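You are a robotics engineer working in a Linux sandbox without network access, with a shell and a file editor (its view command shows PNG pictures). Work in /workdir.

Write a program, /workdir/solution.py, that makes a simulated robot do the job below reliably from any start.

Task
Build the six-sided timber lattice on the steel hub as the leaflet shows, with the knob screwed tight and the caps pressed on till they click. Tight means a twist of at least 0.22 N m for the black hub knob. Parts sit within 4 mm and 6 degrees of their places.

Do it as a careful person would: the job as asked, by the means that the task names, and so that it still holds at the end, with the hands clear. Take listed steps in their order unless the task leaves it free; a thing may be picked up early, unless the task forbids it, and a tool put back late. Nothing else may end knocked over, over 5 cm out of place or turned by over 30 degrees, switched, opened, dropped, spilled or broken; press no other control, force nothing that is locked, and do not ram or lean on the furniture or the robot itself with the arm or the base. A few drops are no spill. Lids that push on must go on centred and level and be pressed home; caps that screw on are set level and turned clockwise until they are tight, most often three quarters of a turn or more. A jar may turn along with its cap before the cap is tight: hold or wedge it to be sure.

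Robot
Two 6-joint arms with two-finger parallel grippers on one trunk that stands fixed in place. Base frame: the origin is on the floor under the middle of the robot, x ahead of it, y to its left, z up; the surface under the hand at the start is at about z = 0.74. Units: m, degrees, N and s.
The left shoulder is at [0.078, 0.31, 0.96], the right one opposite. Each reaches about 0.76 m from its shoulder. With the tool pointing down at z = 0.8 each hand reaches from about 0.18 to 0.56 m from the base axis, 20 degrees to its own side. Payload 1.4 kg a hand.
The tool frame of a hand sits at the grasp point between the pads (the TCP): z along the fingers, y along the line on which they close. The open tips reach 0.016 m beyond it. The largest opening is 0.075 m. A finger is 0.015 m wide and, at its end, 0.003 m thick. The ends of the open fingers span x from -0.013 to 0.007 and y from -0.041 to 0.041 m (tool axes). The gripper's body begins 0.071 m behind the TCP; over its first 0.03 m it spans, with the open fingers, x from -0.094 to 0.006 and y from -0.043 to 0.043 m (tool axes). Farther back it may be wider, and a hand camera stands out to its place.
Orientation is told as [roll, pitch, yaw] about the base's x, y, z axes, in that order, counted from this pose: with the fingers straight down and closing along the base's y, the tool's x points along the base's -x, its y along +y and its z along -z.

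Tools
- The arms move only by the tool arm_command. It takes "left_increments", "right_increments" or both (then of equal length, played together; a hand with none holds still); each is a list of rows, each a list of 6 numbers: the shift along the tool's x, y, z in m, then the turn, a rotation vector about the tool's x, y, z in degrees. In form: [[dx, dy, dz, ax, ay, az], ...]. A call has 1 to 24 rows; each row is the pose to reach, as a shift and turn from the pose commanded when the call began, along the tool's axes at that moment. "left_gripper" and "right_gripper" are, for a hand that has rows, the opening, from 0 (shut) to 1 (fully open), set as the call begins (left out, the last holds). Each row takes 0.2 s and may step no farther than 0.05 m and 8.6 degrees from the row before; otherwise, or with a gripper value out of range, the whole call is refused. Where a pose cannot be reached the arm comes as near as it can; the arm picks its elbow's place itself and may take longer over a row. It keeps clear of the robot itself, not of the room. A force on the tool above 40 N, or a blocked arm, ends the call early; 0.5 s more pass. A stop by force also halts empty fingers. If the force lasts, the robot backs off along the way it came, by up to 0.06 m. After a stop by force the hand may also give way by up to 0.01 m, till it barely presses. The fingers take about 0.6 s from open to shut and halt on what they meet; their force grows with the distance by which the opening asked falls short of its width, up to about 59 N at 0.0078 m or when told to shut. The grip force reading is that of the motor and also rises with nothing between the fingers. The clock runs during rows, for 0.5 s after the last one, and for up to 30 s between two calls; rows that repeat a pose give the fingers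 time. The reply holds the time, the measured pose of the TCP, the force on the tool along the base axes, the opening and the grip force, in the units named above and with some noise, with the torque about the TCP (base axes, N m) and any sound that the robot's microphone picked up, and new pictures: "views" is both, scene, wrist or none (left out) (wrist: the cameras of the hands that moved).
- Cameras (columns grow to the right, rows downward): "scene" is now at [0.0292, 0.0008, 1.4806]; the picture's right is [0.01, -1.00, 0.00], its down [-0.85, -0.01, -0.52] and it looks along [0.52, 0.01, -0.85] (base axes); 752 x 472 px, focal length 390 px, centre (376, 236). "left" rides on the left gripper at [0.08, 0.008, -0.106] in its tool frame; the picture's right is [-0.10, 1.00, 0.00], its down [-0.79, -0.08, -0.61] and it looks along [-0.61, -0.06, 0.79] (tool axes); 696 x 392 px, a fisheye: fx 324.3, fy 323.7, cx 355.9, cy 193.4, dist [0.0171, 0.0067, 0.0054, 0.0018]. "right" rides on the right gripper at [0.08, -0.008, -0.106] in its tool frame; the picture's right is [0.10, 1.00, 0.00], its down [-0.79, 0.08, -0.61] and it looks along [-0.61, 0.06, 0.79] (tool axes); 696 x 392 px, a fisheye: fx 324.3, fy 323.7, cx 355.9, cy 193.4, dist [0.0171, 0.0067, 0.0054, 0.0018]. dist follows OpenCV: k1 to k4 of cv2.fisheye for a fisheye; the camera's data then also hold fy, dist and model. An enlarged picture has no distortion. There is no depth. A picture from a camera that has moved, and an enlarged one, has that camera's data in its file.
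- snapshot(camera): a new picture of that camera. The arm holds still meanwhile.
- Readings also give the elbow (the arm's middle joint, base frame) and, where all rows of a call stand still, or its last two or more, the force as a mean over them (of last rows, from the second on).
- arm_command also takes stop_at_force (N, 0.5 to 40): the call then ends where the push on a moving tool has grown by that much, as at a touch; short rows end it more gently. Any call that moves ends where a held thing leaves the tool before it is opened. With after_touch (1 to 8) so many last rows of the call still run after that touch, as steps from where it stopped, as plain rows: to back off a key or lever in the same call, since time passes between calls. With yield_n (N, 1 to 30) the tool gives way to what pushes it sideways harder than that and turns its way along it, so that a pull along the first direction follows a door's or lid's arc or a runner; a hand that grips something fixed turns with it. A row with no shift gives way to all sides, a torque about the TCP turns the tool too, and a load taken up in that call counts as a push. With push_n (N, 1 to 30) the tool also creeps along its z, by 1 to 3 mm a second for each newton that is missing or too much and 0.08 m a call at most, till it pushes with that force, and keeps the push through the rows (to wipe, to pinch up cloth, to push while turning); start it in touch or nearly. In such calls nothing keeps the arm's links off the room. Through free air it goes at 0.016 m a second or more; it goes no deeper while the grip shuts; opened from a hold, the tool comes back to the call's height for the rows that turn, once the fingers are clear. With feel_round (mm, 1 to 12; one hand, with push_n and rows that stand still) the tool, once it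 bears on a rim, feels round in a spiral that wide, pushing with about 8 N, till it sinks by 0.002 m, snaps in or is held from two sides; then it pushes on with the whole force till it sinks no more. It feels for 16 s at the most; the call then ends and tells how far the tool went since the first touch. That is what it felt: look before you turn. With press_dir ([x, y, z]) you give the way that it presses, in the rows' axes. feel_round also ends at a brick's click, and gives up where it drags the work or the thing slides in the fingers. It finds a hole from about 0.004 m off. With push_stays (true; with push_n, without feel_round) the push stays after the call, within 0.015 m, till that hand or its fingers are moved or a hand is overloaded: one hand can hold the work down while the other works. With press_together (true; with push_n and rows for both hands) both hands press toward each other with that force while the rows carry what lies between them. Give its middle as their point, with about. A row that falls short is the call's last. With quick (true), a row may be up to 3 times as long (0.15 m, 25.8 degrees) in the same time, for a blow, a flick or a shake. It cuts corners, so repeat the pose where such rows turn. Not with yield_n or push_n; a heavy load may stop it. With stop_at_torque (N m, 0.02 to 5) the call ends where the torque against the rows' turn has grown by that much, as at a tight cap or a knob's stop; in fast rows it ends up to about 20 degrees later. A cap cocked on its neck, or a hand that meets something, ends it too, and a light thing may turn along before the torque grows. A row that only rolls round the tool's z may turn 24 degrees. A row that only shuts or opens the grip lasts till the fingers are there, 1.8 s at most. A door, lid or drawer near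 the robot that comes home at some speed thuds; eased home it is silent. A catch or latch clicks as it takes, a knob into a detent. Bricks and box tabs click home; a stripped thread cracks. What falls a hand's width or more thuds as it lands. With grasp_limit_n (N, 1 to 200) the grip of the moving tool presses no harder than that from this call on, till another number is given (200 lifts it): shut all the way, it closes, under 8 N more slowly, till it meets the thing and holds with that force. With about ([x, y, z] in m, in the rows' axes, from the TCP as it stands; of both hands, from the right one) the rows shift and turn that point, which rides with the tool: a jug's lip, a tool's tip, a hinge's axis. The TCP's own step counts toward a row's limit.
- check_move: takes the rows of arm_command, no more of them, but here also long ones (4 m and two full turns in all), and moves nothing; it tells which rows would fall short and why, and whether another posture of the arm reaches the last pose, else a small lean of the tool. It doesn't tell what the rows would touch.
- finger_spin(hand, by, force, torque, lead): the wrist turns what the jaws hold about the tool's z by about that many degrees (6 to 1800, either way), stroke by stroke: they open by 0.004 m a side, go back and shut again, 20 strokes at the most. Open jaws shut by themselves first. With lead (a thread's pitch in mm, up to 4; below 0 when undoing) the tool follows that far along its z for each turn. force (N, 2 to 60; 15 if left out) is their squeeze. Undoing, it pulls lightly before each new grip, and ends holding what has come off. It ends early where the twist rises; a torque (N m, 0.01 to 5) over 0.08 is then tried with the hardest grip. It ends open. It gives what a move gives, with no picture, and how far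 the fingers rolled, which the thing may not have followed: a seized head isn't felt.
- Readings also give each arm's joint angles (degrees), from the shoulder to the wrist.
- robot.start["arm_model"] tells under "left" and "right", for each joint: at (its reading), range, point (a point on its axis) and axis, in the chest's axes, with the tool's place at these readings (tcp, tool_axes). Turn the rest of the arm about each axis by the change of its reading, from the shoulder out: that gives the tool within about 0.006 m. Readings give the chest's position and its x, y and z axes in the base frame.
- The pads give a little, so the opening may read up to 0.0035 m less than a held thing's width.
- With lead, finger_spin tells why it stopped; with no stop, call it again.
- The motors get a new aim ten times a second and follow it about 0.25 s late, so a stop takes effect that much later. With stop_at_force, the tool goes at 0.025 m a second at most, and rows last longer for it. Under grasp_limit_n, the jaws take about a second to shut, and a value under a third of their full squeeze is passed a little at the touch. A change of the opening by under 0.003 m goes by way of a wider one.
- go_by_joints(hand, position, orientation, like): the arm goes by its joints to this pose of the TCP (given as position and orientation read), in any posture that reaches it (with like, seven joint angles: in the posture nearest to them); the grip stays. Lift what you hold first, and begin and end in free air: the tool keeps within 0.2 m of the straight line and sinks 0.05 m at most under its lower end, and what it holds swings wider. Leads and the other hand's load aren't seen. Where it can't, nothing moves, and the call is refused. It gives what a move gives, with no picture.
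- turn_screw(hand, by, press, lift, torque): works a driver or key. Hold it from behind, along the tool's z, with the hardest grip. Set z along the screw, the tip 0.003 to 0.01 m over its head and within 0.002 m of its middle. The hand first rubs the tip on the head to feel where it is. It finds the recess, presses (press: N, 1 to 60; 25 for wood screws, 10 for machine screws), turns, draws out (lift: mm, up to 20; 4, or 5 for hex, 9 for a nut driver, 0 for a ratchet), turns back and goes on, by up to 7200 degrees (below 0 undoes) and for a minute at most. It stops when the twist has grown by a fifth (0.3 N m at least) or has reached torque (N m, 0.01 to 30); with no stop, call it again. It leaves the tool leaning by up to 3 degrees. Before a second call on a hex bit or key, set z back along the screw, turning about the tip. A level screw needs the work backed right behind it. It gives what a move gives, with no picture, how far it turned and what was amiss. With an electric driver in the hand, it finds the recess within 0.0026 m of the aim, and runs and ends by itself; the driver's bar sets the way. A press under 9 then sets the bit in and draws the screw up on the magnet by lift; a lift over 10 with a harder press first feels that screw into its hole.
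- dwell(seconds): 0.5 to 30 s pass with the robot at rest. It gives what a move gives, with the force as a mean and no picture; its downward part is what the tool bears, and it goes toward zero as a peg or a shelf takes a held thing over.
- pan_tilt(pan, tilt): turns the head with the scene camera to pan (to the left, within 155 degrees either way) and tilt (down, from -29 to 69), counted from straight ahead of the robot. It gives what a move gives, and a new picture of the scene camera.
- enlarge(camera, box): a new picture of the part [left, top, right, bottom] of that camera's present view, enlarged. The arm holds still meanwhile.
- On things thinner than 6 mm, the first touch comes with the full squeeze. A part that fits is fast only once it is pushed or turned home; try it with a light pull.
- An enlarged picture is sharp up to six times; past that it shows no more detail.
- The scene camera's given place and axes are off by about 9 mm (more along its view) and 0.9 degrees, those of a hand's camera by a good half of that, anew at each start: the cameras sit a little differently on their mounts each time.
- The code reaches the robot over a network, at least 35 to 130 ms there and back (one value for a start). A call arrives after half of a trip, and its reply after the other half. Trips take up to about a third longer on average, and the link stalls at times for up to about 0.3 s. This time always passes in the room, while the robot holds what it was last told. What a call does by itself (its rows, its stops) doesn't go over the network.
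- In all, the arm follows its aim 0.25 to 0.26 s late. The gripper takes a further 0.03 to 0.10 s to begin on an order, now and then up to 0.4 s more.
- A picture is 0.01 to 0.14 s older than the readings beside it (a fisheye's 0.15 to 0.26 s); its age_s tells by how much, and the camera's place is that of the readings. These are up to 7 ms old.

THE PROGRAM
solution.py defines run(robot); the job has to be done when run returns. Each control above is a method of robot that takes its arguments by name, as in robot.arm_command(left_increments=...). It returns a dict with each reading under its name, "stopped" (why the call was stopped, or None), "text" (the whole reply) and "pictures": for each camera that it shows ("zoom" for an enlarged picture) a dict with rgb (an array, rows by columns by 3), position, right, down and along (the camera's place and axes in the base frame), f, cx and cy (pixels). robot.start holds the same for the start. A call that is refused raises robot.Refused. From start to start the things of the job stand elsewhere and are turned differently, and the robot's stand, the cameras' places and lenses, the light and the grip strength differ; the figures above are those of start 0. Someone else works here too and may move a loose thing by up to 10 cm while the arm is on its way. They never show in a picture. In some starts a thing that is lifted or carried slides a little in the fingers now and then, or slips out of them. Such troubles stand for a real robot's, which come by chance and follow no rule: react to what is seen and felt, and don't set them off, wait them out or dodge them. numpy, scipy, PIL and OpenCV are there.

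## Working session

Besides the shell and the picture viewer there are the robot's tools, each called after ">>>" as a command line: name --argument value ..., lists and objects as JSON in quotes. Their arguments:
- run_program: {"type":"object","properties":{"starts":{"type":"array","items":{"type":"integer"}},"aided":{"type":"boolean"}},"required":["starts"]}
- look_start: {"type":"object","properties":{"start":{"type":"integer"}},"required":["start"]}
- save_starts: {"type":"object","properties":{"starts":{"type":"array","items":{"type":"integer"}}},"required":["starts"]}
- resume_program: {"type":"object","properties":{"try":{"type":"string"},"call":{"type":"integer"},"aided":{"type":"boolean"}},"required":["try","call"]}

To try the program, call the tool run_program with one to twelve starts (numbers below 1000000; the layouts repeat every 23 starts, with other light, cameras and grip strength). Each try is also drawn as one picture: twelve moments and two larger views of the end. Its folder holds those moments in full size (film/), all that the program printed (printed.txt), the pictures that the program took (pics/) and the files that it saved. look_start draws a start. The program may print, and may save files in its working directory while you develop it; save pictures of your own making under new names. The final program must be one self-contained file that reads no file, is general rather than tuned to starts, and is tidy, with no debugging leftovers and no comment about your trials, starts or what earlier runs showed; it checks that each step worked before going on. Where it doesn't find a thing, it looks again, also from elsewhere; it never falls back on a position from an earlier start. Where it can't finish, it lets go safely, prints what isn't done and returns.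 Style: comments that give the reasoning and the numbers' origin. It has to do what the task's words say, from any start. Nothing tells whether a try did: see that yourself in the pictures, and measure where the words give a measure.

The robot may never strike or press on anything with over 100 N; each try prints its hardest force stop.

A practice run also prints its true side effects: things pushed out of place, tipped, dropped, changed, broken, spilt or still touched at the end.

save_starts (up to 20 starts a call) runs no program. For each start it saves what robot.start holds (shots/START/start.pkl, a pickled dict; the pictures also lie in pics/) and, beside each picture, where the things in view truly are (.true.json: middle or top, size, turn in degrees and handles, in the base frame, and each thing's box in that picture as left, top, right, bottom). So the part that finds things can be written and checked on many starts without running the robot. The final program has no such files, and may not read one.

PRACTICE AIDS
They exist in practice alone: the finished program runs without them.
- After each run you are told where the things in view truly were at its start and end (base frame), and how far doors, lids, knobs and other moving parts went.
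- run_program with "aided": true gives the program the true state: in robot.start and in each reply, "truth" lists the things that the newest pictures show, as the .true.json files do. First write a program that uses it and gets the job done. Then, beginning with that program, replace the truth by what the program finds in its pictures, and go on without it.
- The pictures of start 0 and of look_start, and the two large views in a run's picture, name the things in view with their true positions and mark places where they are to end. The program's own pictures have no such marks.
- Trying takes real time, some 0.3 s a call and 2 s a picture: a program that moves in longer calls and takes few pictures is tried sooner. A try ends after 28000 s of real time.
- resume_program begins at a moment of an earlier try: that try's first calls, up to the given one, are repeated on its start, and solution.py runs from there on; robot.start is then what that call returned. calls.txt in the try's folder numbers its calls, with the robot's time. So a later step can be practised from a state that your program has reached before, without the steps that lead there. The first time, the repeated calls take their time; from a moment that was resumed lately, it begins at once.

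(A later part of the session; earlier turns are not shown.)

```bash
cd /workdir; cat src/a00_head.py src/a25_hand.py src/a90_arm.py src/b10_eyes.py
```

```text
"""Builds the six-sided timber lattice on the steel hub, in the leaflet's order: six spokes on the
hub's pegs, the knob screwed tight, three lower and three upper laths on the pins, six caps.

The parts are found by fitting their outlines to the pictures. One Kalman filter holds their places
together with the errors of the cameras and of the arms' readings, so each picture improves them
all. A planner picks the next move from what is known then; each move is checked by the fingers'
opening, by a picture or by a sound, and after a setback the robot looks round and plans anew.

Units are metres, radians and newtons. A pose is a 4 x 4 matrix, in the base frame unless told otherwise.
"""
import contextlib
import copy
import itertools

import cv2
import numpy as np
from scipy import ndimage
from scipy.optimize import linear_sum_assignment
from scipy.spatial import ConvexHull
from scipy.spatial.transform import Rotation


# The hand, in its tool frame, from pictures of it and from the data sheet. A finger is a
# triangular plate, upright in front and slanting away behind; y counts from its pad.
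FINGER_FRONT = MM * np.array([(6.3, 2.9, 16), (6.4, 5.6, 0), (7.3, 7.7, -14), (6.6, 14.8, -29), (6.9, 21.2, -45)])
FINGER_BACK = MM * np.array([(-4.8, 0.1, 16), (-11.8, 0, 8), (-19.5, 0.2, 0), (-44, 0.9, -15)])
FINGER_TIP = 16 * MM
FULL_OPENING = 75 * MM


def finger_shape(side):
    shape, mirror = Shape(), np.array([1, side, 1])
    front, back = FINGER_FRONT * mirror, FINGER_BACK * mirror
    tip = front[0] * (1, 0, 1)
    for edge, other in ((front, side * Y - X), (back, 2 * side * Y - X)):
        for a, b in zip(edge, edge[1:]):
            shape.line(a, b, X, other)
    shape.line(tip, front[0], X, UP, 3, 3)
    shape.line(tip, back[0], -side * Y, UP)
    root = MM * mirror * np.array([(6.5, 0, -70), (6.5, 23.5, -52), (6.5, 23.5, -70), (-94, 0, -48), (-94, 23.5, -70)])
    shape.hull(np.vstack([tip, front[:3], back[:3], front[2] * (1, 0, 1)]))
    shape.hull(np.vstack([front[2:], back[2:], front[2] * (1, 0, 1), root]))
    return shape.done()


def block_shape(*bounds):
    shape = Shape()
    shape.block(*bounds)
    return shape.done()


FINGERS = [Kind("finger", 2, 0, finger_shape(side), 0, np.zeros(3), np.zeros(3)) for side in (-1, 1)]
PALM = block_shape(-94 * MM, 8 * MM, 60 * MM, -100 * MM, -58 * MM)


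def hand_points():
    """Points on the hand's outside: x, y, z, and their shift along y for each unit of opening."""
    depths = np.array([16, 12, 8, 3, -3, -10, -18, -27, -36, -46])
    thickness = np.interp(-depths * MM, -FINGER_FRONT[:, 2], FINGER_FRONT[:, 1]) / MM
    back = np.interp(-depths, (-16, 0, 29, 46), (-7, -26, -64, -94))
    points = [(x, side * y, z, side / 2) for side in (-1, 1) for z, outer, behind in zip(depths, thickness, back)
              for x in (6.5, behind) for y in (0, outer)]
    points += [(x, side * y, z, side / 2) for side in (-1, 1) for x, z in ((0, 16), (-38, -9), (-48, -17), (-58, -25))
               for y in (0, np.interp(-z, -depths, thickness))]
    palm, wrist = box_points((-94, -60, -26, 8), (-60, -30, 0, 30, 60), (-58,)), box_points((-94, 8), (-45, 45), (-100, -170))
    camera = box_points((64, 96), (-26, 0, 26), (-96, -130))
    points += [(*point, 0) for point in np.vstack([palm, wrist, camera])]
    return np.array(points) * (MM, MM, MM, 1)


HAND_POINTS = hand_points()

# ----------------------------------------------------------------------------
# Moving an arm
# ----------------------------------------------------------------------------

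class Setback(Exception):
    """A step didn't work; the program has to look round and plan anew."""


class Unreachable(Setback):
    """The arm can't go that way."""


def line(a, b, step):
    """The poses after a on the straight way to b, at most step (m) apart, or a like turn."""
    way = step_of(inverse(a) @ b)
    count = int(np.ceil(max(norm(way[:3]), 0.25 * norm(way[3:]), 1e-9) / step))
    return [between(a, b, (k + 1) / count) for k in range(count)]


class Arm(Hand):
    """A soft joint only moves once its command is ahead of it by what its friction takes. So
    each joint's command leads by that much while it moves, and by the bend that a load causes."""

    SLACK = np.array([0.22, 0.38, 0.3, 0.33, 0.4, 0.35]) * DEG
    STIFFNESS = np.array([80, 80, 80, 10, 10, 10])   # N m for each radian

    def __init__(self, call, belief, start, name):
        super().__init__(belief, start, name)
        self.call = call
        self.command = self.reading   # rows count from the pose last commanded, which isn't told
        self.held, self.calibrated = None, False

    def aim(self, reading, lead=0.0, push=0.0):
        """The command that holds the tool at a reading, pushing down with that force."""
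        joints = self.linkage.angles(reading)
        jacobian = self.linkage.forward(joints)[1]
        # With its command more than some 13 cm ahead, the robot takes the arm for blocked.
        push = min(push, 0.125 / norm(jacobian[:3] @ (jacobian[2] / self.STIFFNESS)))
        lead = lead + jacobian[2] * (9.81 * self.load - push) / self.STIFFNESS
        return self.linkage.forward(self.linkage.within(joints + lead))[0]

    def play(self, commands, opening=None, **options):
        """Send these commanded poses, in as many rows and calls as the robot's limits ask for."""
        poses = [self.command]
        for command in commands:
            way = step_of(inverse(poses[-1]) @ command)
            count = int(max(norm(way[:3]) / 0.047, norm(way[3:]) / (8 * DEG))) + 1
            poses += [between(poses[-1], command, (k + 1) / count) for k in range(count)]
        if opening is not None:
            options[self.name + "_gripper"] = float(np.clip(opening / FULL_OPENING, 0, 1))
        views = options.pop("views", "none")
        for first in range(1, len(poses), 24):
            chunk = poses[first:first + 24]
            rows = [(step_of(inverse(self.command) @ T) / spread(1000, 1)).tolist() for T in chunk]
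            reply = self.call("arm_command", **{self.name + "_increments": rows}, **options,
                              views=views if first + 24 >= len(poses) else "none")
            self.command = chunk[-1]
            if reply["stopped"] or "out of reach" in reply["text"]:
                self.command = self.aim(self.reading)
                if reply["stopped"]:
                    raise Setback(f"the {self.name} arm was stopped: {reply['stopped']}")
                raise Unreachable(f"the {self.name} arm fell short")
        return reply

    def leading(self, readings, push=0.0):
        """The commands that take the tool through these readings."""
        at, sides, commands = self.linkage.angles(self.reading), np.zeros(6), []
        for reading, joints in zip(readings, self.linkage.solve(np.array(readings))[0]):
            if abs(joints - self.linkage.within(joints)).max() > 8 * DEG:
                raise Unreachable(f"a joint of the {self.name} arm is at its end")
            moving = abs(joints - at) > 0.04 * DEG
            sides, at = np.where(moving, np.sign(joints - at), sides), np.where(moving, joints, at)
            commands.append(self.aim(reading, sides * self.SLACK, push))
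        return commands

    def follow(self, readings, wait=2, free=True, **options):
        """Go through these readings, wait there for so many rows, and ease off."""
        commands = self.leading(readings)
        reply = self.play(commands + commands[-1:] * wait + [self.aim(readings[-1])], **options)
        if free:   # then what the tool is off by is partly an error of the command as counted here
            self.command = between(self.command, self.aim(self.reading), 0.4)
        return reply

    def go(self, *tools, step=12 * MM, **options):
        """Go straight through these true poses, all of them near."""
        readings = [self.reading]
        for tool in tools:
            readings += readings[-1:] + line(readings[-1], self.reading_for(tool), step)
        return self.follow(readings[2:], **options)

    def press(self, tool, force, stir=0.0, **options):
        """Bear down toward this pose with that force, stirring in a circle of that radius."""
        reading = self.reading_for(tool)
        commands = [self.aim(reading, push=force * part) for part in np.linspace(0, 1, 3 + int(force / 5))[1:]]
        for angle in np.arange(16) * 45 * DEG if stir else ():
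            commands.append(shift(*apply(spin(angle), min(1, 0.4 + angle / 8) * stir * X)) @ self.aim(reading, push=force))
        return self.play(commands + [self.aim(reading, push=force)] * 2, **options)

    def relax(self, **options):
        """Stay where the tool is, without pushing."""
        return self.play(line(self.command, self.aim(self.reading), 0.02) + [self.aim(self.reading)], **options)

    def off(self, tool):
        """How far the tool is from a pose, with turns counted at 7 cm from it."""
        way = step_of(inverse(tool) @ self.pose)
        return np.hypot(norm(way[:3]), 0.07 * norm(way[3:]))

    def settle(self, tool, tolerance, tries):
        for _ in range(tries):
            if self.off(tool) > tolerance:
                self.go(tool, wait=1)
        return self.off(tool)

    def grip(self, opening, **options):
        return self.play([self.command] * 3, opening, **options)

    def raised(self, tool, height, inward=0.0):
        """The tool raised by that much, and drawn in as far as asked or as its reach demands."""
        toward = (self.linkage.base - tool[:3, 3]) * (1, 1, 0)
        steps = np.clip(norm(toward) - 0.3, 0, inward) + np.arange(40) * 5 * MM
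        tools = shift(*np.outer(steps, unit(toward)).T) @ shift(z=height) @ tool
        room = self.reach(tools)[1] / DEG
        # A degree of room, up to 10, is worth a centimetre; the first three are a must.
        return tools[np.argmax(np.minimum(room, 10) + 10 * np.minimum(room, 3) - 100 * steps)]

    def swing(self, stations):
        """Readings on the way by the joints to the last of these, slowing down as near to each as the joints go."""
        joints, readings = self.linkage.within(self.linkage.solve(np.array(stations))[0]), []
        for a, b, first, last in zip(stations, stations[1:], joints, joints[1:]):
            length = max(norm(b[:3, 3] - a[:3, 3]) / 0.028, abs(last - first).max() / (4.5 * DEG))
            if length > 0.02:
                count = int(length) + 2
                parts = 0.5 - 0.5 * np.cos(np.pi * np.arange(1, count + 1) / count)
                readings += [self.linkage.forward(first + part * (last - first))[0] for part in parts]
        return readings[:-1] + stations[-1:]

    def travel(self, tool, room, opening=None, **options):
        """Go to a pose in free air by the lowest way that keeps 2 cm from everything."""
        start, best = self.pose, (np.inf, None, 0)
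        width = max(self.opening, opening or 0)
        for lift, inward in sorted(itertools.product((-1, 0, 0.03, 0.06, 0.1, 0.16), (0, 0.1, 0.2)), key=sum):
            top = min(max(start[2, 3], tool[2, 3]) + lift, 1.02)   # no higher can the hand point down
            corners = [self.raised(end, max(top - end[2, 3], 0), inward) for end in (start, tool)]
            readings = self.swing([self.reading, *map(self.reading_for, corners + [tool])])
            tools = np.array([start] + [self.model(self.linkage.angles(T), T, self.belief.x)[0] for T in readings])
            gaps = room.gaps(self, tools, width)
            # Near the ends, no more room can be asked for than they have themselves.
            wanted = np.min([gaps[end] + 0.25 * norm(tools[:, :3, 3] - tools[end, :3, 3]) for end in (0, -1)], 0)
            lack = (np.minimum(wanted, 20 * MM) - gaps).max()
            if lack < best[0]:
                best = lack, readings, gaps.min() - min(gaps[0], 0)
            if lack < 2 * MM:
                break
        if best[2] < -1 * MM:
            raise Unreachable(f"the {self.name} hand has no clear way")
        return self.follow(best[1], opening=opening, **options)

# ----------------------------------------------------------------------------
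# Keeping track of the parts
# ----------------------------------------------------------------------------

class Workshop:
    """The robot and the parts, and the ways to look at them."""

    def __init__(self, robot):
        self.robot, self.belief = robot, Belief()
        self.head = Camera("scene", self.belief, np.eye(4), None, spread(np.array([7, 7, 11]), 0.7))
        self.plate = Frame(self.belief, np.eye(4))
        self.parts = [Part(self.belief, kind) for kind in KINDS for _ in range(kind.count)]
        self.hub, self.seats = self.parts[0], make_seats()
        self.arms = [Arm(self.call, self.belief, robot.start, name) for name in ("left", "right")]
        self.bench = None
        self.sight = None   # the newest picture of a hand's camera
        self.clicks = 0     # the caps heard to snap on, less those heard to pop off
        self.tight = False  # whether the knob is

    def call(self, name, **arguments):
        try:
            reply = getattr(self.robot, name)(**arguments)
        except self.robot.Refused as refusal:
            raise Setback(f"{name} was refused: {refusal}") from refusal
        if "left_position" in reply:
            for arm in self.arms:
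                arm.read(reply)
        for text in reply["text"].splitlines():
            if text.startswith("heard"):
                self.clicks += text.count("snap") - text.count("pop")
        return reply

    def known(self):
        return [part for part in self.parts if part.known]

    def lattice(self):
        return [self.hub] + [seat.part for seat in self.seats if seat.part]

    def room(self):
        return Room(self.bench, self.arms, self.known())

    def missing(self):
        return [part for part in self.parts if not part.known]

    def screens(self):
        fingers = {finger: finger.kind.shape for arm in self.arms for finger in arm.fingers}
        return {self.plate: PLATE} | {arm: PALM for arm in self.arms} | fingers

    def view(self, camera, data):
        picture = Picture(data)
        if camera is self.head:
            camera.anchor = picture.pose
        camera.hues = picture.bench_hues(picture.pose, camera.hues)
        picture.classify(camera.hues)
        return Sight(picture, camera, self.known(), self.screens())

    def enlarged(self, camera, box):
        return self.view(camera, self.call("enlarge", camera=camera.name, box=[int(edge) for edge in box])["pictures"]["zoom"])

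    def zoom(self, sight, points):
        """The same view, enlarged round these points if that shows them much better."""
        size = np.array([sight.picture.width, sight.picture.height])
        pixels = sight.picture.project(apply(inverse(sight.camera.pose), points))
        share = max(1 / 6, (1.5 * np.ptp(pixels, axis=0) / size).max())   # past six times, there is no more detail
        if share > 0.6:
            sight.things = self.known()
            return sight
        half = np.ceil(size * share / 2)
        middle = np.clip(np.rint((pixels.min(0) + pixels.max(0)) / 2), half, size - half)
        return self.enlarged(sight.camera, (*(middle - half), *(middle + half)))

    def park(self, arm):
        """Beside the shoulder, the arm is out of the head's view and of the other arm's way."""
        tool = flat(0.12, arm.side * 0.58, arm.side * 60 * DEG, 1.0) @ pose(FINGERS_DOWN)
        if arm.off(tool) < 0.08:
            return
        try:
            if self.bench:
                arm.travel(tool, self.room(), wait=0)
            else:
                arm.follow(arm.swing([arm.reading, arm.raised(arm.reading, max(1 - arm.reading[2, 3], 0)), tool]), wait=0)
        except Unreachable:
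            # The robot finds a way by itself, but that may sag by 5 cm, so it has to begin high up.
            with contextlib.suppress(Unreachable):
                arm.go(arm.raised(arm.pose, max(TABLE + 0.2 - arm.pose[2, 3], 0)), step=20 * MM)
            joints = np.zeros(7)
            joints[arm.linkage.used] = arm.linkage.angles(tool) / DEG
            self.call("go_by_joints", hand=arm.name, position=tool[:3, 3].tolist(), orientation=[0, 0, arm.side * 60],
                      like=joints.tolist())
            arm.command = arm.aim(arm.reading)

    def lose(self, part):
        """The part isn't where it was believed to be."""
        if part.seat:
            part.seat.part = None
        if part.parent:
            part.hand_over(None)
        part.known, part.strayed, part.seat, part.kind = False, True, None, part.kind.upright

    def check_lattice(self, wide):
        """Find the lattice anew, in case it has been moved, and see that no part has left it."""
        lattice = self.lattice()
        for moved in (False, True):
            if moved:
                wide.track(lattice, self.hub, [sliding(50, 20)], (len(lattice) + 1) // 2)
            close = self.zoom(wide, apply(self.hub.pose, circle_points(PIN_CIRCLE, SPOKE_HEIGHT)))
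            visible = list(close.visible(lattice))
            good = close.track(visible, self.hub, (sliding(1, 1), sliding(8, 5)), max(len(visible) // 2, 1))
            if good:
                for part in lattice[1:]:
                    if part not in good and close.lacks(part) and not (self.tight and part.seat.step <= 3):
                        self.lose(part)
                return
        if len(lattice) > 1:
            raise Setback("the lattice isn't seen")
        self.lose(self.hub)

    def pick_out(self, sight):
        """Look for the missing parts in a picture, and tell where their colours show although none fits.
        Only a hand's camera is near enough to make out a part that lies on top of others."""
        puzzles = []
        for height, kind in itertools.product([TABLE] + [TABLE + 0.026] * (sight.camera is not self.head), KINDS):
            missing = [part for part in self.missing() if part.kind is kind and (part.strayed or height == TABLE)]
            sight.things = self.known()
            places = sight.spot(kind, self.bench.in_view, len(missing) + 2, height) if missing else []
            pixels = [sight.picture.project(apply(inverse(sight.camera.pose), place[:3, 3])) for place in places]
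            for place, pixel in zip(places, pixels):
                if missing:
                    # Each fit tells more about the camera, and so about where a pixel lies.
                    place[:2, 3] = sight.picture.ground(sight.camera.pose, pixel, height)[:2]
                    if self.zoom(sight, apply(place, kind.shape.points)).identify(missing[0], place):
                        self.found(missing.pop(0))
                    else:
                        puzzles.append(place[:2, 3])
        return puzzles

    def found(self, part):
        """Tidy up what a fit has told about a part."""
        seat = next(seat for seat in self.seats if seat.kind is KNOB)
        if part.kind is KNOB and len(self.lattice()) == 7 and norm(part.pose[:2, 3] - self.hub.pose[:2, 3]) < 5 * MM:
            # Its thread may have taken, so it can't be treated as loose.
            part.hand_over(self.hub)
            seat.part, part.seat = part, seat
        elif part.pose[2, 3] != TABLE and not part.perched:
            part.lay_flat(sliding(3, 3))

    def survey(self):
        """Check all parts with the head's camera, and look for those whose places aren't known."""
        for arm in self.arms:
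            self.park(arm)
        wide = self.view(self.head, self.call("pan_tilt", pan=0, tilt=58)["pictures"]["scene"])
        self.bench = self.bench or Bench(wide.picture, self.head)
        if self.hub.known:
            self.check_lattice(wide)
        for part in self.known():
            if part not in self.lattice() and wide.lacks(part):
                self.lose(part)
        return self.pick_out(wide)

    def search(self, puzzles):
        """Look for what the head doesn't find with the hands' cameras: where it was last and where
        the head was puzzled, twice and each time from another side, then all over."""
        places = [part.pose[:2, 3] for part in self.missing() if part.strayed] + puzzles[:3]
        for x, y in 2 * places + [self.hub.pose[:2, 3]] * self.hub.known + [(0.5, 0.35), (0.55, 0.1), (0.55, -0.2), (0.5, -0.5)]:
            if self.missing():
                arm, other = self.arms[::1 if y > RANDOM.uniform(-0.12, 0.12) else -1]
                self.park(other)
                dx, dy = (x, y) - arm.linkage.base[:2]
                # Far places can only be seen with the hand pointing outward, near ones only with it turned in.
                yaws = np.arctan2(dy, dx) + RANDOM.uniform(-1, 1, 12) * np.linspace(50, 180, 12) * DEG
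                tools = flat(x, y, yaws, TABLE) @ shift(-0.05) @ pose(turn(-15 * DEG * Y) @ FINGERS_DOWN)
                tools = np.array([arm.raised(tool, 0.16) for tool in tools])
                fit = (arm.reach(tools)[1] > 3 * DEG) & (self.room().hand_gaps(arm, tools, FULL_OPENING) > 5 * MM)
                with contextlib.suppress(Unreachable):
                    self.see(arm, arm.travel(tools[fit.argmax()], self.room(), FULL_OPENING, wait=3, views="wrist"))
                    self.pick_out(self.sight)

    def calibrate(self, arm):
        """Learn where the camera sits from the fingers, and the arm's errors from the parts."""
        for y, z, yaw, tilt, opening in ((0.3, 0.93, 10, 0, 75), (0.14, 0.9, -65, 15, 30), (0.3, 0.88, 45, 25, 50)):
            tool = flat(0.38, arm.side * y, arm.side * yaw * DEG, z) @ pose(turn(-tilt * DEG * Y) @ FINGERS_DOWN)
            reply = arm.travel(tool, self.room(), opening * MM, wait=4, views="wrist")
            sight = self.view(arm.camera, reply["pictures"][arm.name])
            close = self.enlarged(arm.camera, (206, 110, 506, 380))
            Sight(close.picture, arm.camera, arm.fingers, {arm: PALM}).fit(arm.fingers)
            sight.fit(sight.visible(self.known()), 3)
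        arm.calibrated = True

    def see(self, arm, reply=None):
        """Bring what the hand's camera shows up to date, and tell which parts it has confirmed."""
        reply = reply or arm.play([arm.command], views="wrist")
        sight, good = self.view(arm.camera, reply["pictures"][arm.name]), {}
        if arm.held:
            slips = spread(0.2, 0.2), spread(np.array([4, 0.5, 4]), 5), spread(10, 15)
            good = sight.track([arm.held], arm.held, slips, level=False)
        visible = sight.visible([part for part in self.known() if part is not arm.held])
        nearest = sorted(visible, key=lambda part: norm(part.pose[:3, 3] - arm.pose[:3, 3]))
        lattice = [part for part in nearest if part in self.lattice()][:8]
        loose = [part for part in nearest if part not in self.lattice()][:10 - len(lattice)]
        for part in [self.hub] + loose:
            part.loosen(sliding(0.1, 0.1), level=True)
        good |= sight.fit(lattice + loose)
        clear = [part for part in lattice if visible[part].share > 0.5]
        if sum(part in good for part in clear) < len(clear) / 2:
            good |= sight.track(lattice, self.hub, (sliding(4, 3), sliding(15, 10)), (len(clear) + 1) // 2)
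        for part in loose:
            if part not in good and visible[part].share > 0.5:
                good |= sight.track([part], part, (sliding(4, 4), sliding(15, 15)))
        self.sight = sight
        return good

    def viewpoint(self, arm, tool, height, things):
        """A pose about that far above the tool's, from where the hand's camera shows these things best."""
        room, camera, best = self.room(), arm.camera.local, (-np.inf, None)
        picture = Picture(self.robot.start["pictures"][arm.name])
        picture.margin = 30   # the camera may point some 5 degrees off
        level = spin(heading(tool @ spin(90 * DEG)))
        others = [(part.kind.shape, part.pose) for part in self.known() if part is not arm.held]
        for x, y in itertools.product((0, -0.05, 0.05), repeat=2):
            view = arm.raised(shift(*apply(level, (x, y, 0))) @ tool, height)
            if arm.reach(view[None])[1][0] < 0:
                continue
            screens = [(PALM, view)] + [(part.kind.shape, view @ part.local) for part in [*arm.fingers, arm.held] if part]
            shares = [Outline(picture, view @ camera, thing.kind, thing.pose,
                              screens + [other for other in others if other[0] is not thing.kind.shape]).share
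                      for thing in things]
            merit = min(np.mean(shares), 0.75) - 3 * np.hypot(x, y)
            merit -= 200 * max(15 * MM - room.gaps(arm, view[None], arm.opening)[0], 0)
            best = max(best, (merit, view), key=lambda pair: pair[0])
        return arm.raised(tool, height) if best[1] is None else best[1]
```

```bash
cd /workdir; grep -nE '#|"""' src/a10* src/a30* src/a40* src/a50* src/a60* src/a70* src/a80* | cut -d: -f3- | sed 's/^ *//' | cut -c1-170; grep -niE 'trial|start [0-9]|batch|debug|print\(|open\(' src/*.py
```

```text
# ----------------------------------------------------------------------------
# Poses (4 x 4 matrices)
# ----------------------------------------------------------------------------
FINGERS_DOWN = np.diag([-1.0, 1.0, -1.0])   # the tool's axes at roll = pitch = yaw = 0
RANDOM = np.random.default_rng(0)   # for the searches that go by sampling
"""Points moved by one pose, or by each of a stack of poses."""
"""A level pose, or a stack of them."""
"""All combinations of these values, as one array for each axis."""
"""The pose of a shift step[:3] and a turn step[3:]."""
"""The pose that far on the straight way from a to b."""
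"""Turns a small step along T's own axes into one along and about the base's axes."""
"""Six standard deviations, given in mm and degrees."""
# ----------------------------------------------------------------------------
# Pictures
# ----------------------------------------------------------------------------
"""A picture with its lens; the pose is the one that the robot reports."""
# The centre is told from the picture's corner, and pixels are indexed by their middles.
# Ratios of the channels hardly change with shade, and a colour cast only shifts them.
self.margin = 3   # pixels along the border that aren't used
"""Pixels of points given in the camera's frame."""
"""Where these pixels' rays meet a level plane (very far off, if they don't)."""
if self.dist is not None:   # the fisheye's corners may be black from 1.1 focal lengths
"""The image at a 2-dimensional array of pixels."""
"""The bench's colour: that of the bluest of what lies at its height in front of the robot."""
"""Maps, 0 to 1, of where each kind's colour is. Against the blue bench, the first hue
second is 0.07 for the laths, -0.05 for the spokes and 0.15 for the green bench next door."""
"""The visible edge points of one thing in one picture."""
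# An edge that points at the camera has no direction in the picture, and samples
# that lie within 2.5 pixels of each other tell the same.
self.scale = picture.focal[0] * MM / norm(apply(to_camera, kind.shape.middle))   # pixels a mm
"""Project the points anew, with their pixels' change for a twist of the thing."""
"""Across each point, -reach to reach pixels: how steep the picture is, and how much
(0 to 1) that looks like this edge."""
# At the rim the thing's colour ends; a shadow's edge or a neighbour's doesn't do that.
"""Find for each point the edge that it most likely is, to a fraction of a pixel."""
"""Normal equations for a twist of the thing; far-off points are taken for strays."""
# A point is good to half a pixel, but more than some 100 only repeat each other's errors.
# Blur and shade shift the whole rim in or out, by some 0.4 pixels: solve for that, too.
"""Quality is the share of the points that lie on edges, to within a pixel or slack (mm). Those that
prove little. Detail counts the points on pins and holes that do, which tell a thing's ends apart."""
# Where one way is hardly seen, it is judged by all of the points.
# ----------------------------------------------------------------------------
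# What is known: one Kalman filter over the parts' poses and the errors of arms and cameras
# ----------------------------------------------------------------------------
"""Make room for more unknowns, and tell their indices."""
"""Let these unknowns drift back toward a fresh draw of that spread."""
"""The state and covariance after evidence H, g (normal equations) on J x, taken at x."""
"""A pose that is uncertain relative to its parent: None (the room), an arm or another frame."""
"""The pose for this state, and its twist for a change of the state."""
"""Forget all that was known of this pose."""
"""It may have moved by about that much, turning about a point of its own: along its own
axes, or with level, the base's."""
"""Ride on another parent from now on, from the same place and with the same doubts."""
"""Take it as known, to sigma along local's axes, that the pose on the parent is local."""
self.hues = None   # the bench's colour, as this camera shows it
self.known = False   # whether it has been found
self.strayed = False # whether it has been lost, and so may lie any way
self.seat = None     # its place in the lattice, once it sits there
self.snags = []      # the arms and grasps with which a move of it has failed
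"""Whether it lies on something else than the bench alone."""
"""Maximise score over a standard normal of that size, by sampling ever closer round the best."""
"""A picture in which things are fitted; what fits goes into the belief."""
GOOD = 0.5     # true fits have 0.6 to 0.95 of their points on edges, false ones under 0.4
SLACK = 0.35   # mm by which a true outline may be off its edge
self.things = things       # all that may be in view
self.screens = screens     # the frames and shapes of what only hides things
"""The shape and pose of all that may hide something."""
"""Whether the part's place is in plain view, and less than that share of it has the part's colour."""
"""The outlines of those things of which enough should show for a fit."""
"""Bring the outlines up to this state; tell each thing's twist against the camera."""
"""The main ways (columns) in which the state may be off so that it shows in the pixels."""
"""A state under which the outlines lie within a pixel or two of where they belong."""
"""Slide the rims until each thing's colour is inside of them and not outside."""
width = min(reach, 8 * outline.scale)   # no part is thinner than 16 mm, as seen
"""Slide the outlines until most of their points lie on edges."""
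"""Pull the outlines onto their edges; tell the state and its covariance."""
# Lens and model are good to 0.15 % of the distance and 0.2 degrees, no more.
"""Fit these together, and tell the state, its covariance and the outlines that fit."""
"""Fit these together; if at least so many fit, believe it and tell which."""
"""Fit these, granting that frame has moved by the first of sigmas that makes them fit."""
"""Forget where a part was, and take it to lie where this picture shows it, to within blur."""
"""The ways in which a part that was spotted there may lie: kind, and the arguments of adopt."""
# Colour alone places a thing to some 3 mm, and a broad and tall one, seen at a slant, to 7 mm.
blurs += [15 * MM] * (part.strayed and part.kind in (SPOKE, LATH))   # one end of a fallen bar may be hidden
"""Whether the part would rest on something in this state, rather than float or stick in it."""
"""Fit a part that was spotted there, in each way that it may lie; tell if one fits."""
# A part that leans on another half fits as a flat one, so a flat one has to fit well.
# Seen from afar, half a degree in the camera's tilt changes a thing's size by 1.5 %: 1.1 mm at a bar's ends.
"""Up to count level places at that height where the kind's colour fills its shape and ends round it."""
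# Above the bench, a part may lie in front of the known ones, but not show against its own colour.
"""The spread (mm, degrees) of something that stays flat on what it lies on."""
# ----------------------------------------------------------------------------
# The arms' kinematics
# ----------------------------------------------------------------------------
"""One arm as robot.start["arm_model"] describes it, in the base frame."""
# Stretched straight up, the arm shows the lengths that the closed solution needs.
"""The tool's pose, its Jacobian (shift and turn per joint), and the joints' places."""
"""Joint readings, elbow up, for a stack of poses, and each one's room (in radians) to the
nearest joint limit or to the stretched elbow; below 0 the pose is out of reach."""
# In the arm's plane, places are complex numbers: up is real, outward imaginary.
# Near the full stretch the joints race and the robot's own solver may give up, so the arm
# is called stretched at a bend of 18 degrees, 6 mm short of it, and never sent below 14.
"""These joint angles, kept off the limits by the 1.5 degrees that a command may be off."""
"""The torques that the arm's own weight (a guess from its looks) and a load in kg put on the joints."""
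"""Where a hand truly is. The readings come from the motors; the truth differs by joint offsets,
same for postures that are near each other. The filter learns all that from the pictures."""
self.bending = belief.add(np.array([0, 0.2, 0.25, 0.7, 0.7, 0]) * DEG)   # for each N m
"""The true pose that goes with a reading, and its twist for a change of the state."""
"""Linkage.solve for true poses, with the errors of a typical posture."""
"""The reading at which the tool truly has this pose."""
# ----------------------------------------------------------------------------
# The bench and the leaflet that stands on it
# ----------------------------------------------------------------------------
"""The bench's corners and the leaflet's foot. They are kept as pixels of the head's camera,
so that they follow what is learnt about that camera later on."""
# A row of parts may cut the blue in two, so their colours join it up.
# The leaflet is the only thing on the bench that is more than 12 cm across. It leans
# back, so its nearest edge in the picture is its foot.
"""The largest patch of the mask that is at least so many cells wide."""
"""How far these points (x, y) are inside the bench's edges."""
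"""How far these points (x, y) are behind the leaflet's foot, and how far between its ends."""
"""Whether a part may be seen at these points: the leaflet's drawings of parts don't count."""
# Rising toward the camera, the sheet covers a wedge that widens a little faster than the rays do.
PLATE = block_shape(-0.2, 0.165, 0.44, 0.6, 0.87)   # on which the arms stand, as check_move shows it
"""What a hand can bump into."""
FAR = 30 * MM   # larger gaps aren't told apart
# The leaflet is 0.27 m high and leans back by 30 degrees or more; 8 mm are for its fit.
# The robot keeps off its own plate by its readings, up to 15 mm from the truth, so that gap counts a third.
# The arms' feet, and whatever stands beside the bench.
"""The least gap round the hand, for each of these poses."""
# The fingertips are meant to come near the bench.
# A degree of error in the hand's turn shows more, the farther back a point lies.
# The forearm, 0.1 m thick, runs from the wrist toward the shoulder.
"""The least gap round a part, apart from the bench under it, for each of these poses."""
"""The least gap round the hand and what it holds, for each of these poses."""
# ----------------------------------------------------------------------------
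# Grasps, seats, and the choice of the next move
# ----------------------------------------------------------------------------
PLAY = 6 * MM   # between each open finger and the part
"""The tool's pose on a part: closing level, its fingers leaning forward (away from the
camera) by tilt, the pads' ends at x, y and their lowest corner at the height floor."""
"""The ways to hold one kind, apart from those that only differ by one of its turns.
Costs are counted so that 1 is a little worse and 6 as bad as one more move."""
"""A grip is x, y, yaw, floor, width, cost, and the most tilt at which it can seat the part."""
"""The same grasps of a tipped part after a roll about the closing line, by at least so many
degrees toward upright: set down like that, it falls onto its next side. Costs are extra."""
# Bars are best held in the middle, where a push on a peg can't swivel them between the pads.
# By its pin a spoke can be taken from any side, and with the arm stretched out nearly level.
"""Where shut fingers can reach over a bar that lies across their way, and pull it nearer."""
# A cap falls back upright from a lean of 50 degrees and a spoke from 35; a cap has a chamfer on
# which it may stay at 66 degrees from upside down.
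"""Where a part slides to when a lath's end, facing along the y of these places, is drawn along
these ways. Pushed off its middle, a thing turns as if its friction lay at its mean radius."""
"""A part's place on the hub, and the leaflet's step that fills it."""
self.travel = travel   # how far the part slides down its pins
# One that misses them stays up by that much, and pictures tell heights to some 2 mm.
"""One thing done with one part: the action is the name of the Fitter's method for it."""
self.push = None   # of a sweep: the part to push, the lath's first place, its shift, the outcome
self.clicks = np.inf   # of a mount: how many had been heard when the part was in the hand
self.grasp = part.kind.turns[taken] @ table.tools[grasp]               # the tool's pose on the part
self.turn = np.eye(4) if put is None else put @ inverse(self.grasp)    # the part's pose on its seat or place
"""Chooses the next move from what is known now."""
CLEARING = LATTICE_RADIUS + 30 * MM   # the lattice, and room for a finger beside it
"""The cost of the arm's posture; it must also be able to lift the tool by 3 cm."""
"""For each place and grasp the least cost, and the turn of the part that has it. With
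ignore left out, only the arm's reach counts, not what is in the hand's way."""
"""Whether something over these places would keep the part from being lifted."""
"""The grasps with which this arm can take the part where it lies: indices, costs, turns."""
"""For each arm, seat and grasp, the cost and the turn at which the seat can be filled."""
# What lies loose in the lattice's place will be gone by then.
# A hard seat has to be filled all the same, so the best way to fill it costs 2 at most.
"""How near a part in this place, or in each of these, comes to the lattice's middle."""
"""All pins must be over the bench when their caps are pressed on, and clear of the robot's plate."""
"""The cost of these sites' nearness to the bench's edge and to the leaflet."""
"""Where to build: the arms should reach all seats, and few things should have to give way."""
# The fewer of the ways round the knob a hand can reach, the more strokes it needs.
"""The best direct move onto one of the seats that are due, of a plan that fills them all."""
"""The best move of a part to one of these places on the bench, each with its own extra cost."""
"""For each place and wish, the least cost of taking a part from there for that wish.
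The wishes are given as what they cost with each arm (first axis) and grasp (last axis)."""
"""Whether these places are well on the bench, and in the head's view."""
"""A move to a free place outside the lattice's, from where the part can go straight to most
A tipped part is rolled toward upright, or else put where it can be."""
# What is in the hand's way takes long to work out, so that is done for the likeliest places only.
# If one move doesn't bring it to a place that will do, it must bring it 5 cm nearer to one.
"""A move to the bench for the part that is in the hand for that move."""
"""A move of what keeps the hand from taking or raking this part."""
"""A pull that brings a bar nearer; the move's place is where the bar should come to."""
# The fingers must be behind the bar, as seen along the pull.
"""Whether no hand could take a part there but at full stretch, even with the other loose ones gone."""
"""Whether that will be so once the whole lattice stands in front of it: to reach far, a hand has to lie low."""
"""How near a part in these places is to being taken: the most room, in degrees, that an arm's joints have
at any grasp. Its far end counts against that, the more so past 0.72 m, where a lath hardly gets behind it."""
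"""Ways to draw a part nearer with a hanging lath: its first places, its shifts, the outcomes and their costs.
The lath pulls with its face, or goes sideways with its edge to turn a bar that points away."""
frame = flat(0, 0, np.arctan2(dy, dx) + angle - 90 * DEG, TABLE)   # its y is the way of the pull
# The lath's end stands on the bench, and its top leans toward the arm, over the part.
# With the lath, no hand reaches farther than 0.87 m from the arm's foot.
# Other loose parts may be pushed along, but not the laths, one of which goes back to its place.
"""A pull with a lath, held by its end, for a part that is out of reach; or a move of a lath to where it can be taken so."""
"""A slide of the whole lattice along the bench, by its knob or else by the stud."""
"""A drag of the lattice off a part that has come to lie under it or close behind it."""
# Against the lattice, it is as if the part went the other way.
"""A move toward getting this part to a proper place on the bench."""
"""A move for this part if it is out of reach, or is going to be."""
"""The move that is due, or None if the hand can't take any of the parts that are."""
# Parts that are due can go straight to their seats, if only the hub gets to its place.
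# What is out of reach is fetched early, while there are laths to do it with and room to pass one over.
src/a40_belief.py:254:    def trial(self, things, slack=SLACK):
src/a40_belief.py:275:        x, P, good = self.trial(things)
src/a40_belief.py:342:            x, P, good = self.trial([part], slack)
src/b30_job.py:105:                print(f"Setback: {setback}.")
src/b30_job.py:140:    print("Not done: " + "; ".join(job.faults()) + "." if job.faults() else "The lattice is built.")
```

```bash
cd /workdir; cat src/a*.py src/b*.py > solution.py; python3 dev/names.py solution.py; awk 'length>135' solution.py | wc -l; python3 -c "
import runpy,time;t=time.time();d=runpy.run_path('solution.py');print('run' in d,time.time()-t)"; wc solution.py; md5sum solution.py; cp solution.py dev/final_037.py; df -h /workdir | tail -1; du -sh runs
```

```text
attrs? ['Refused', 'as_matrix', 'as_rotvec', 'default_rng', 'equations', 'from_euler', 'from_matrix', 'suppress']
unused? ['carry', 'mount', 'run', 'screw']
0
True 0.7134637832641602
  2753  18606 148566 solution.py
77ce283dc65fbd40bfda11850152e0d6  solution.py
/dev/vda        252G  4.2G   77G   6% /
2.8G	runs
```

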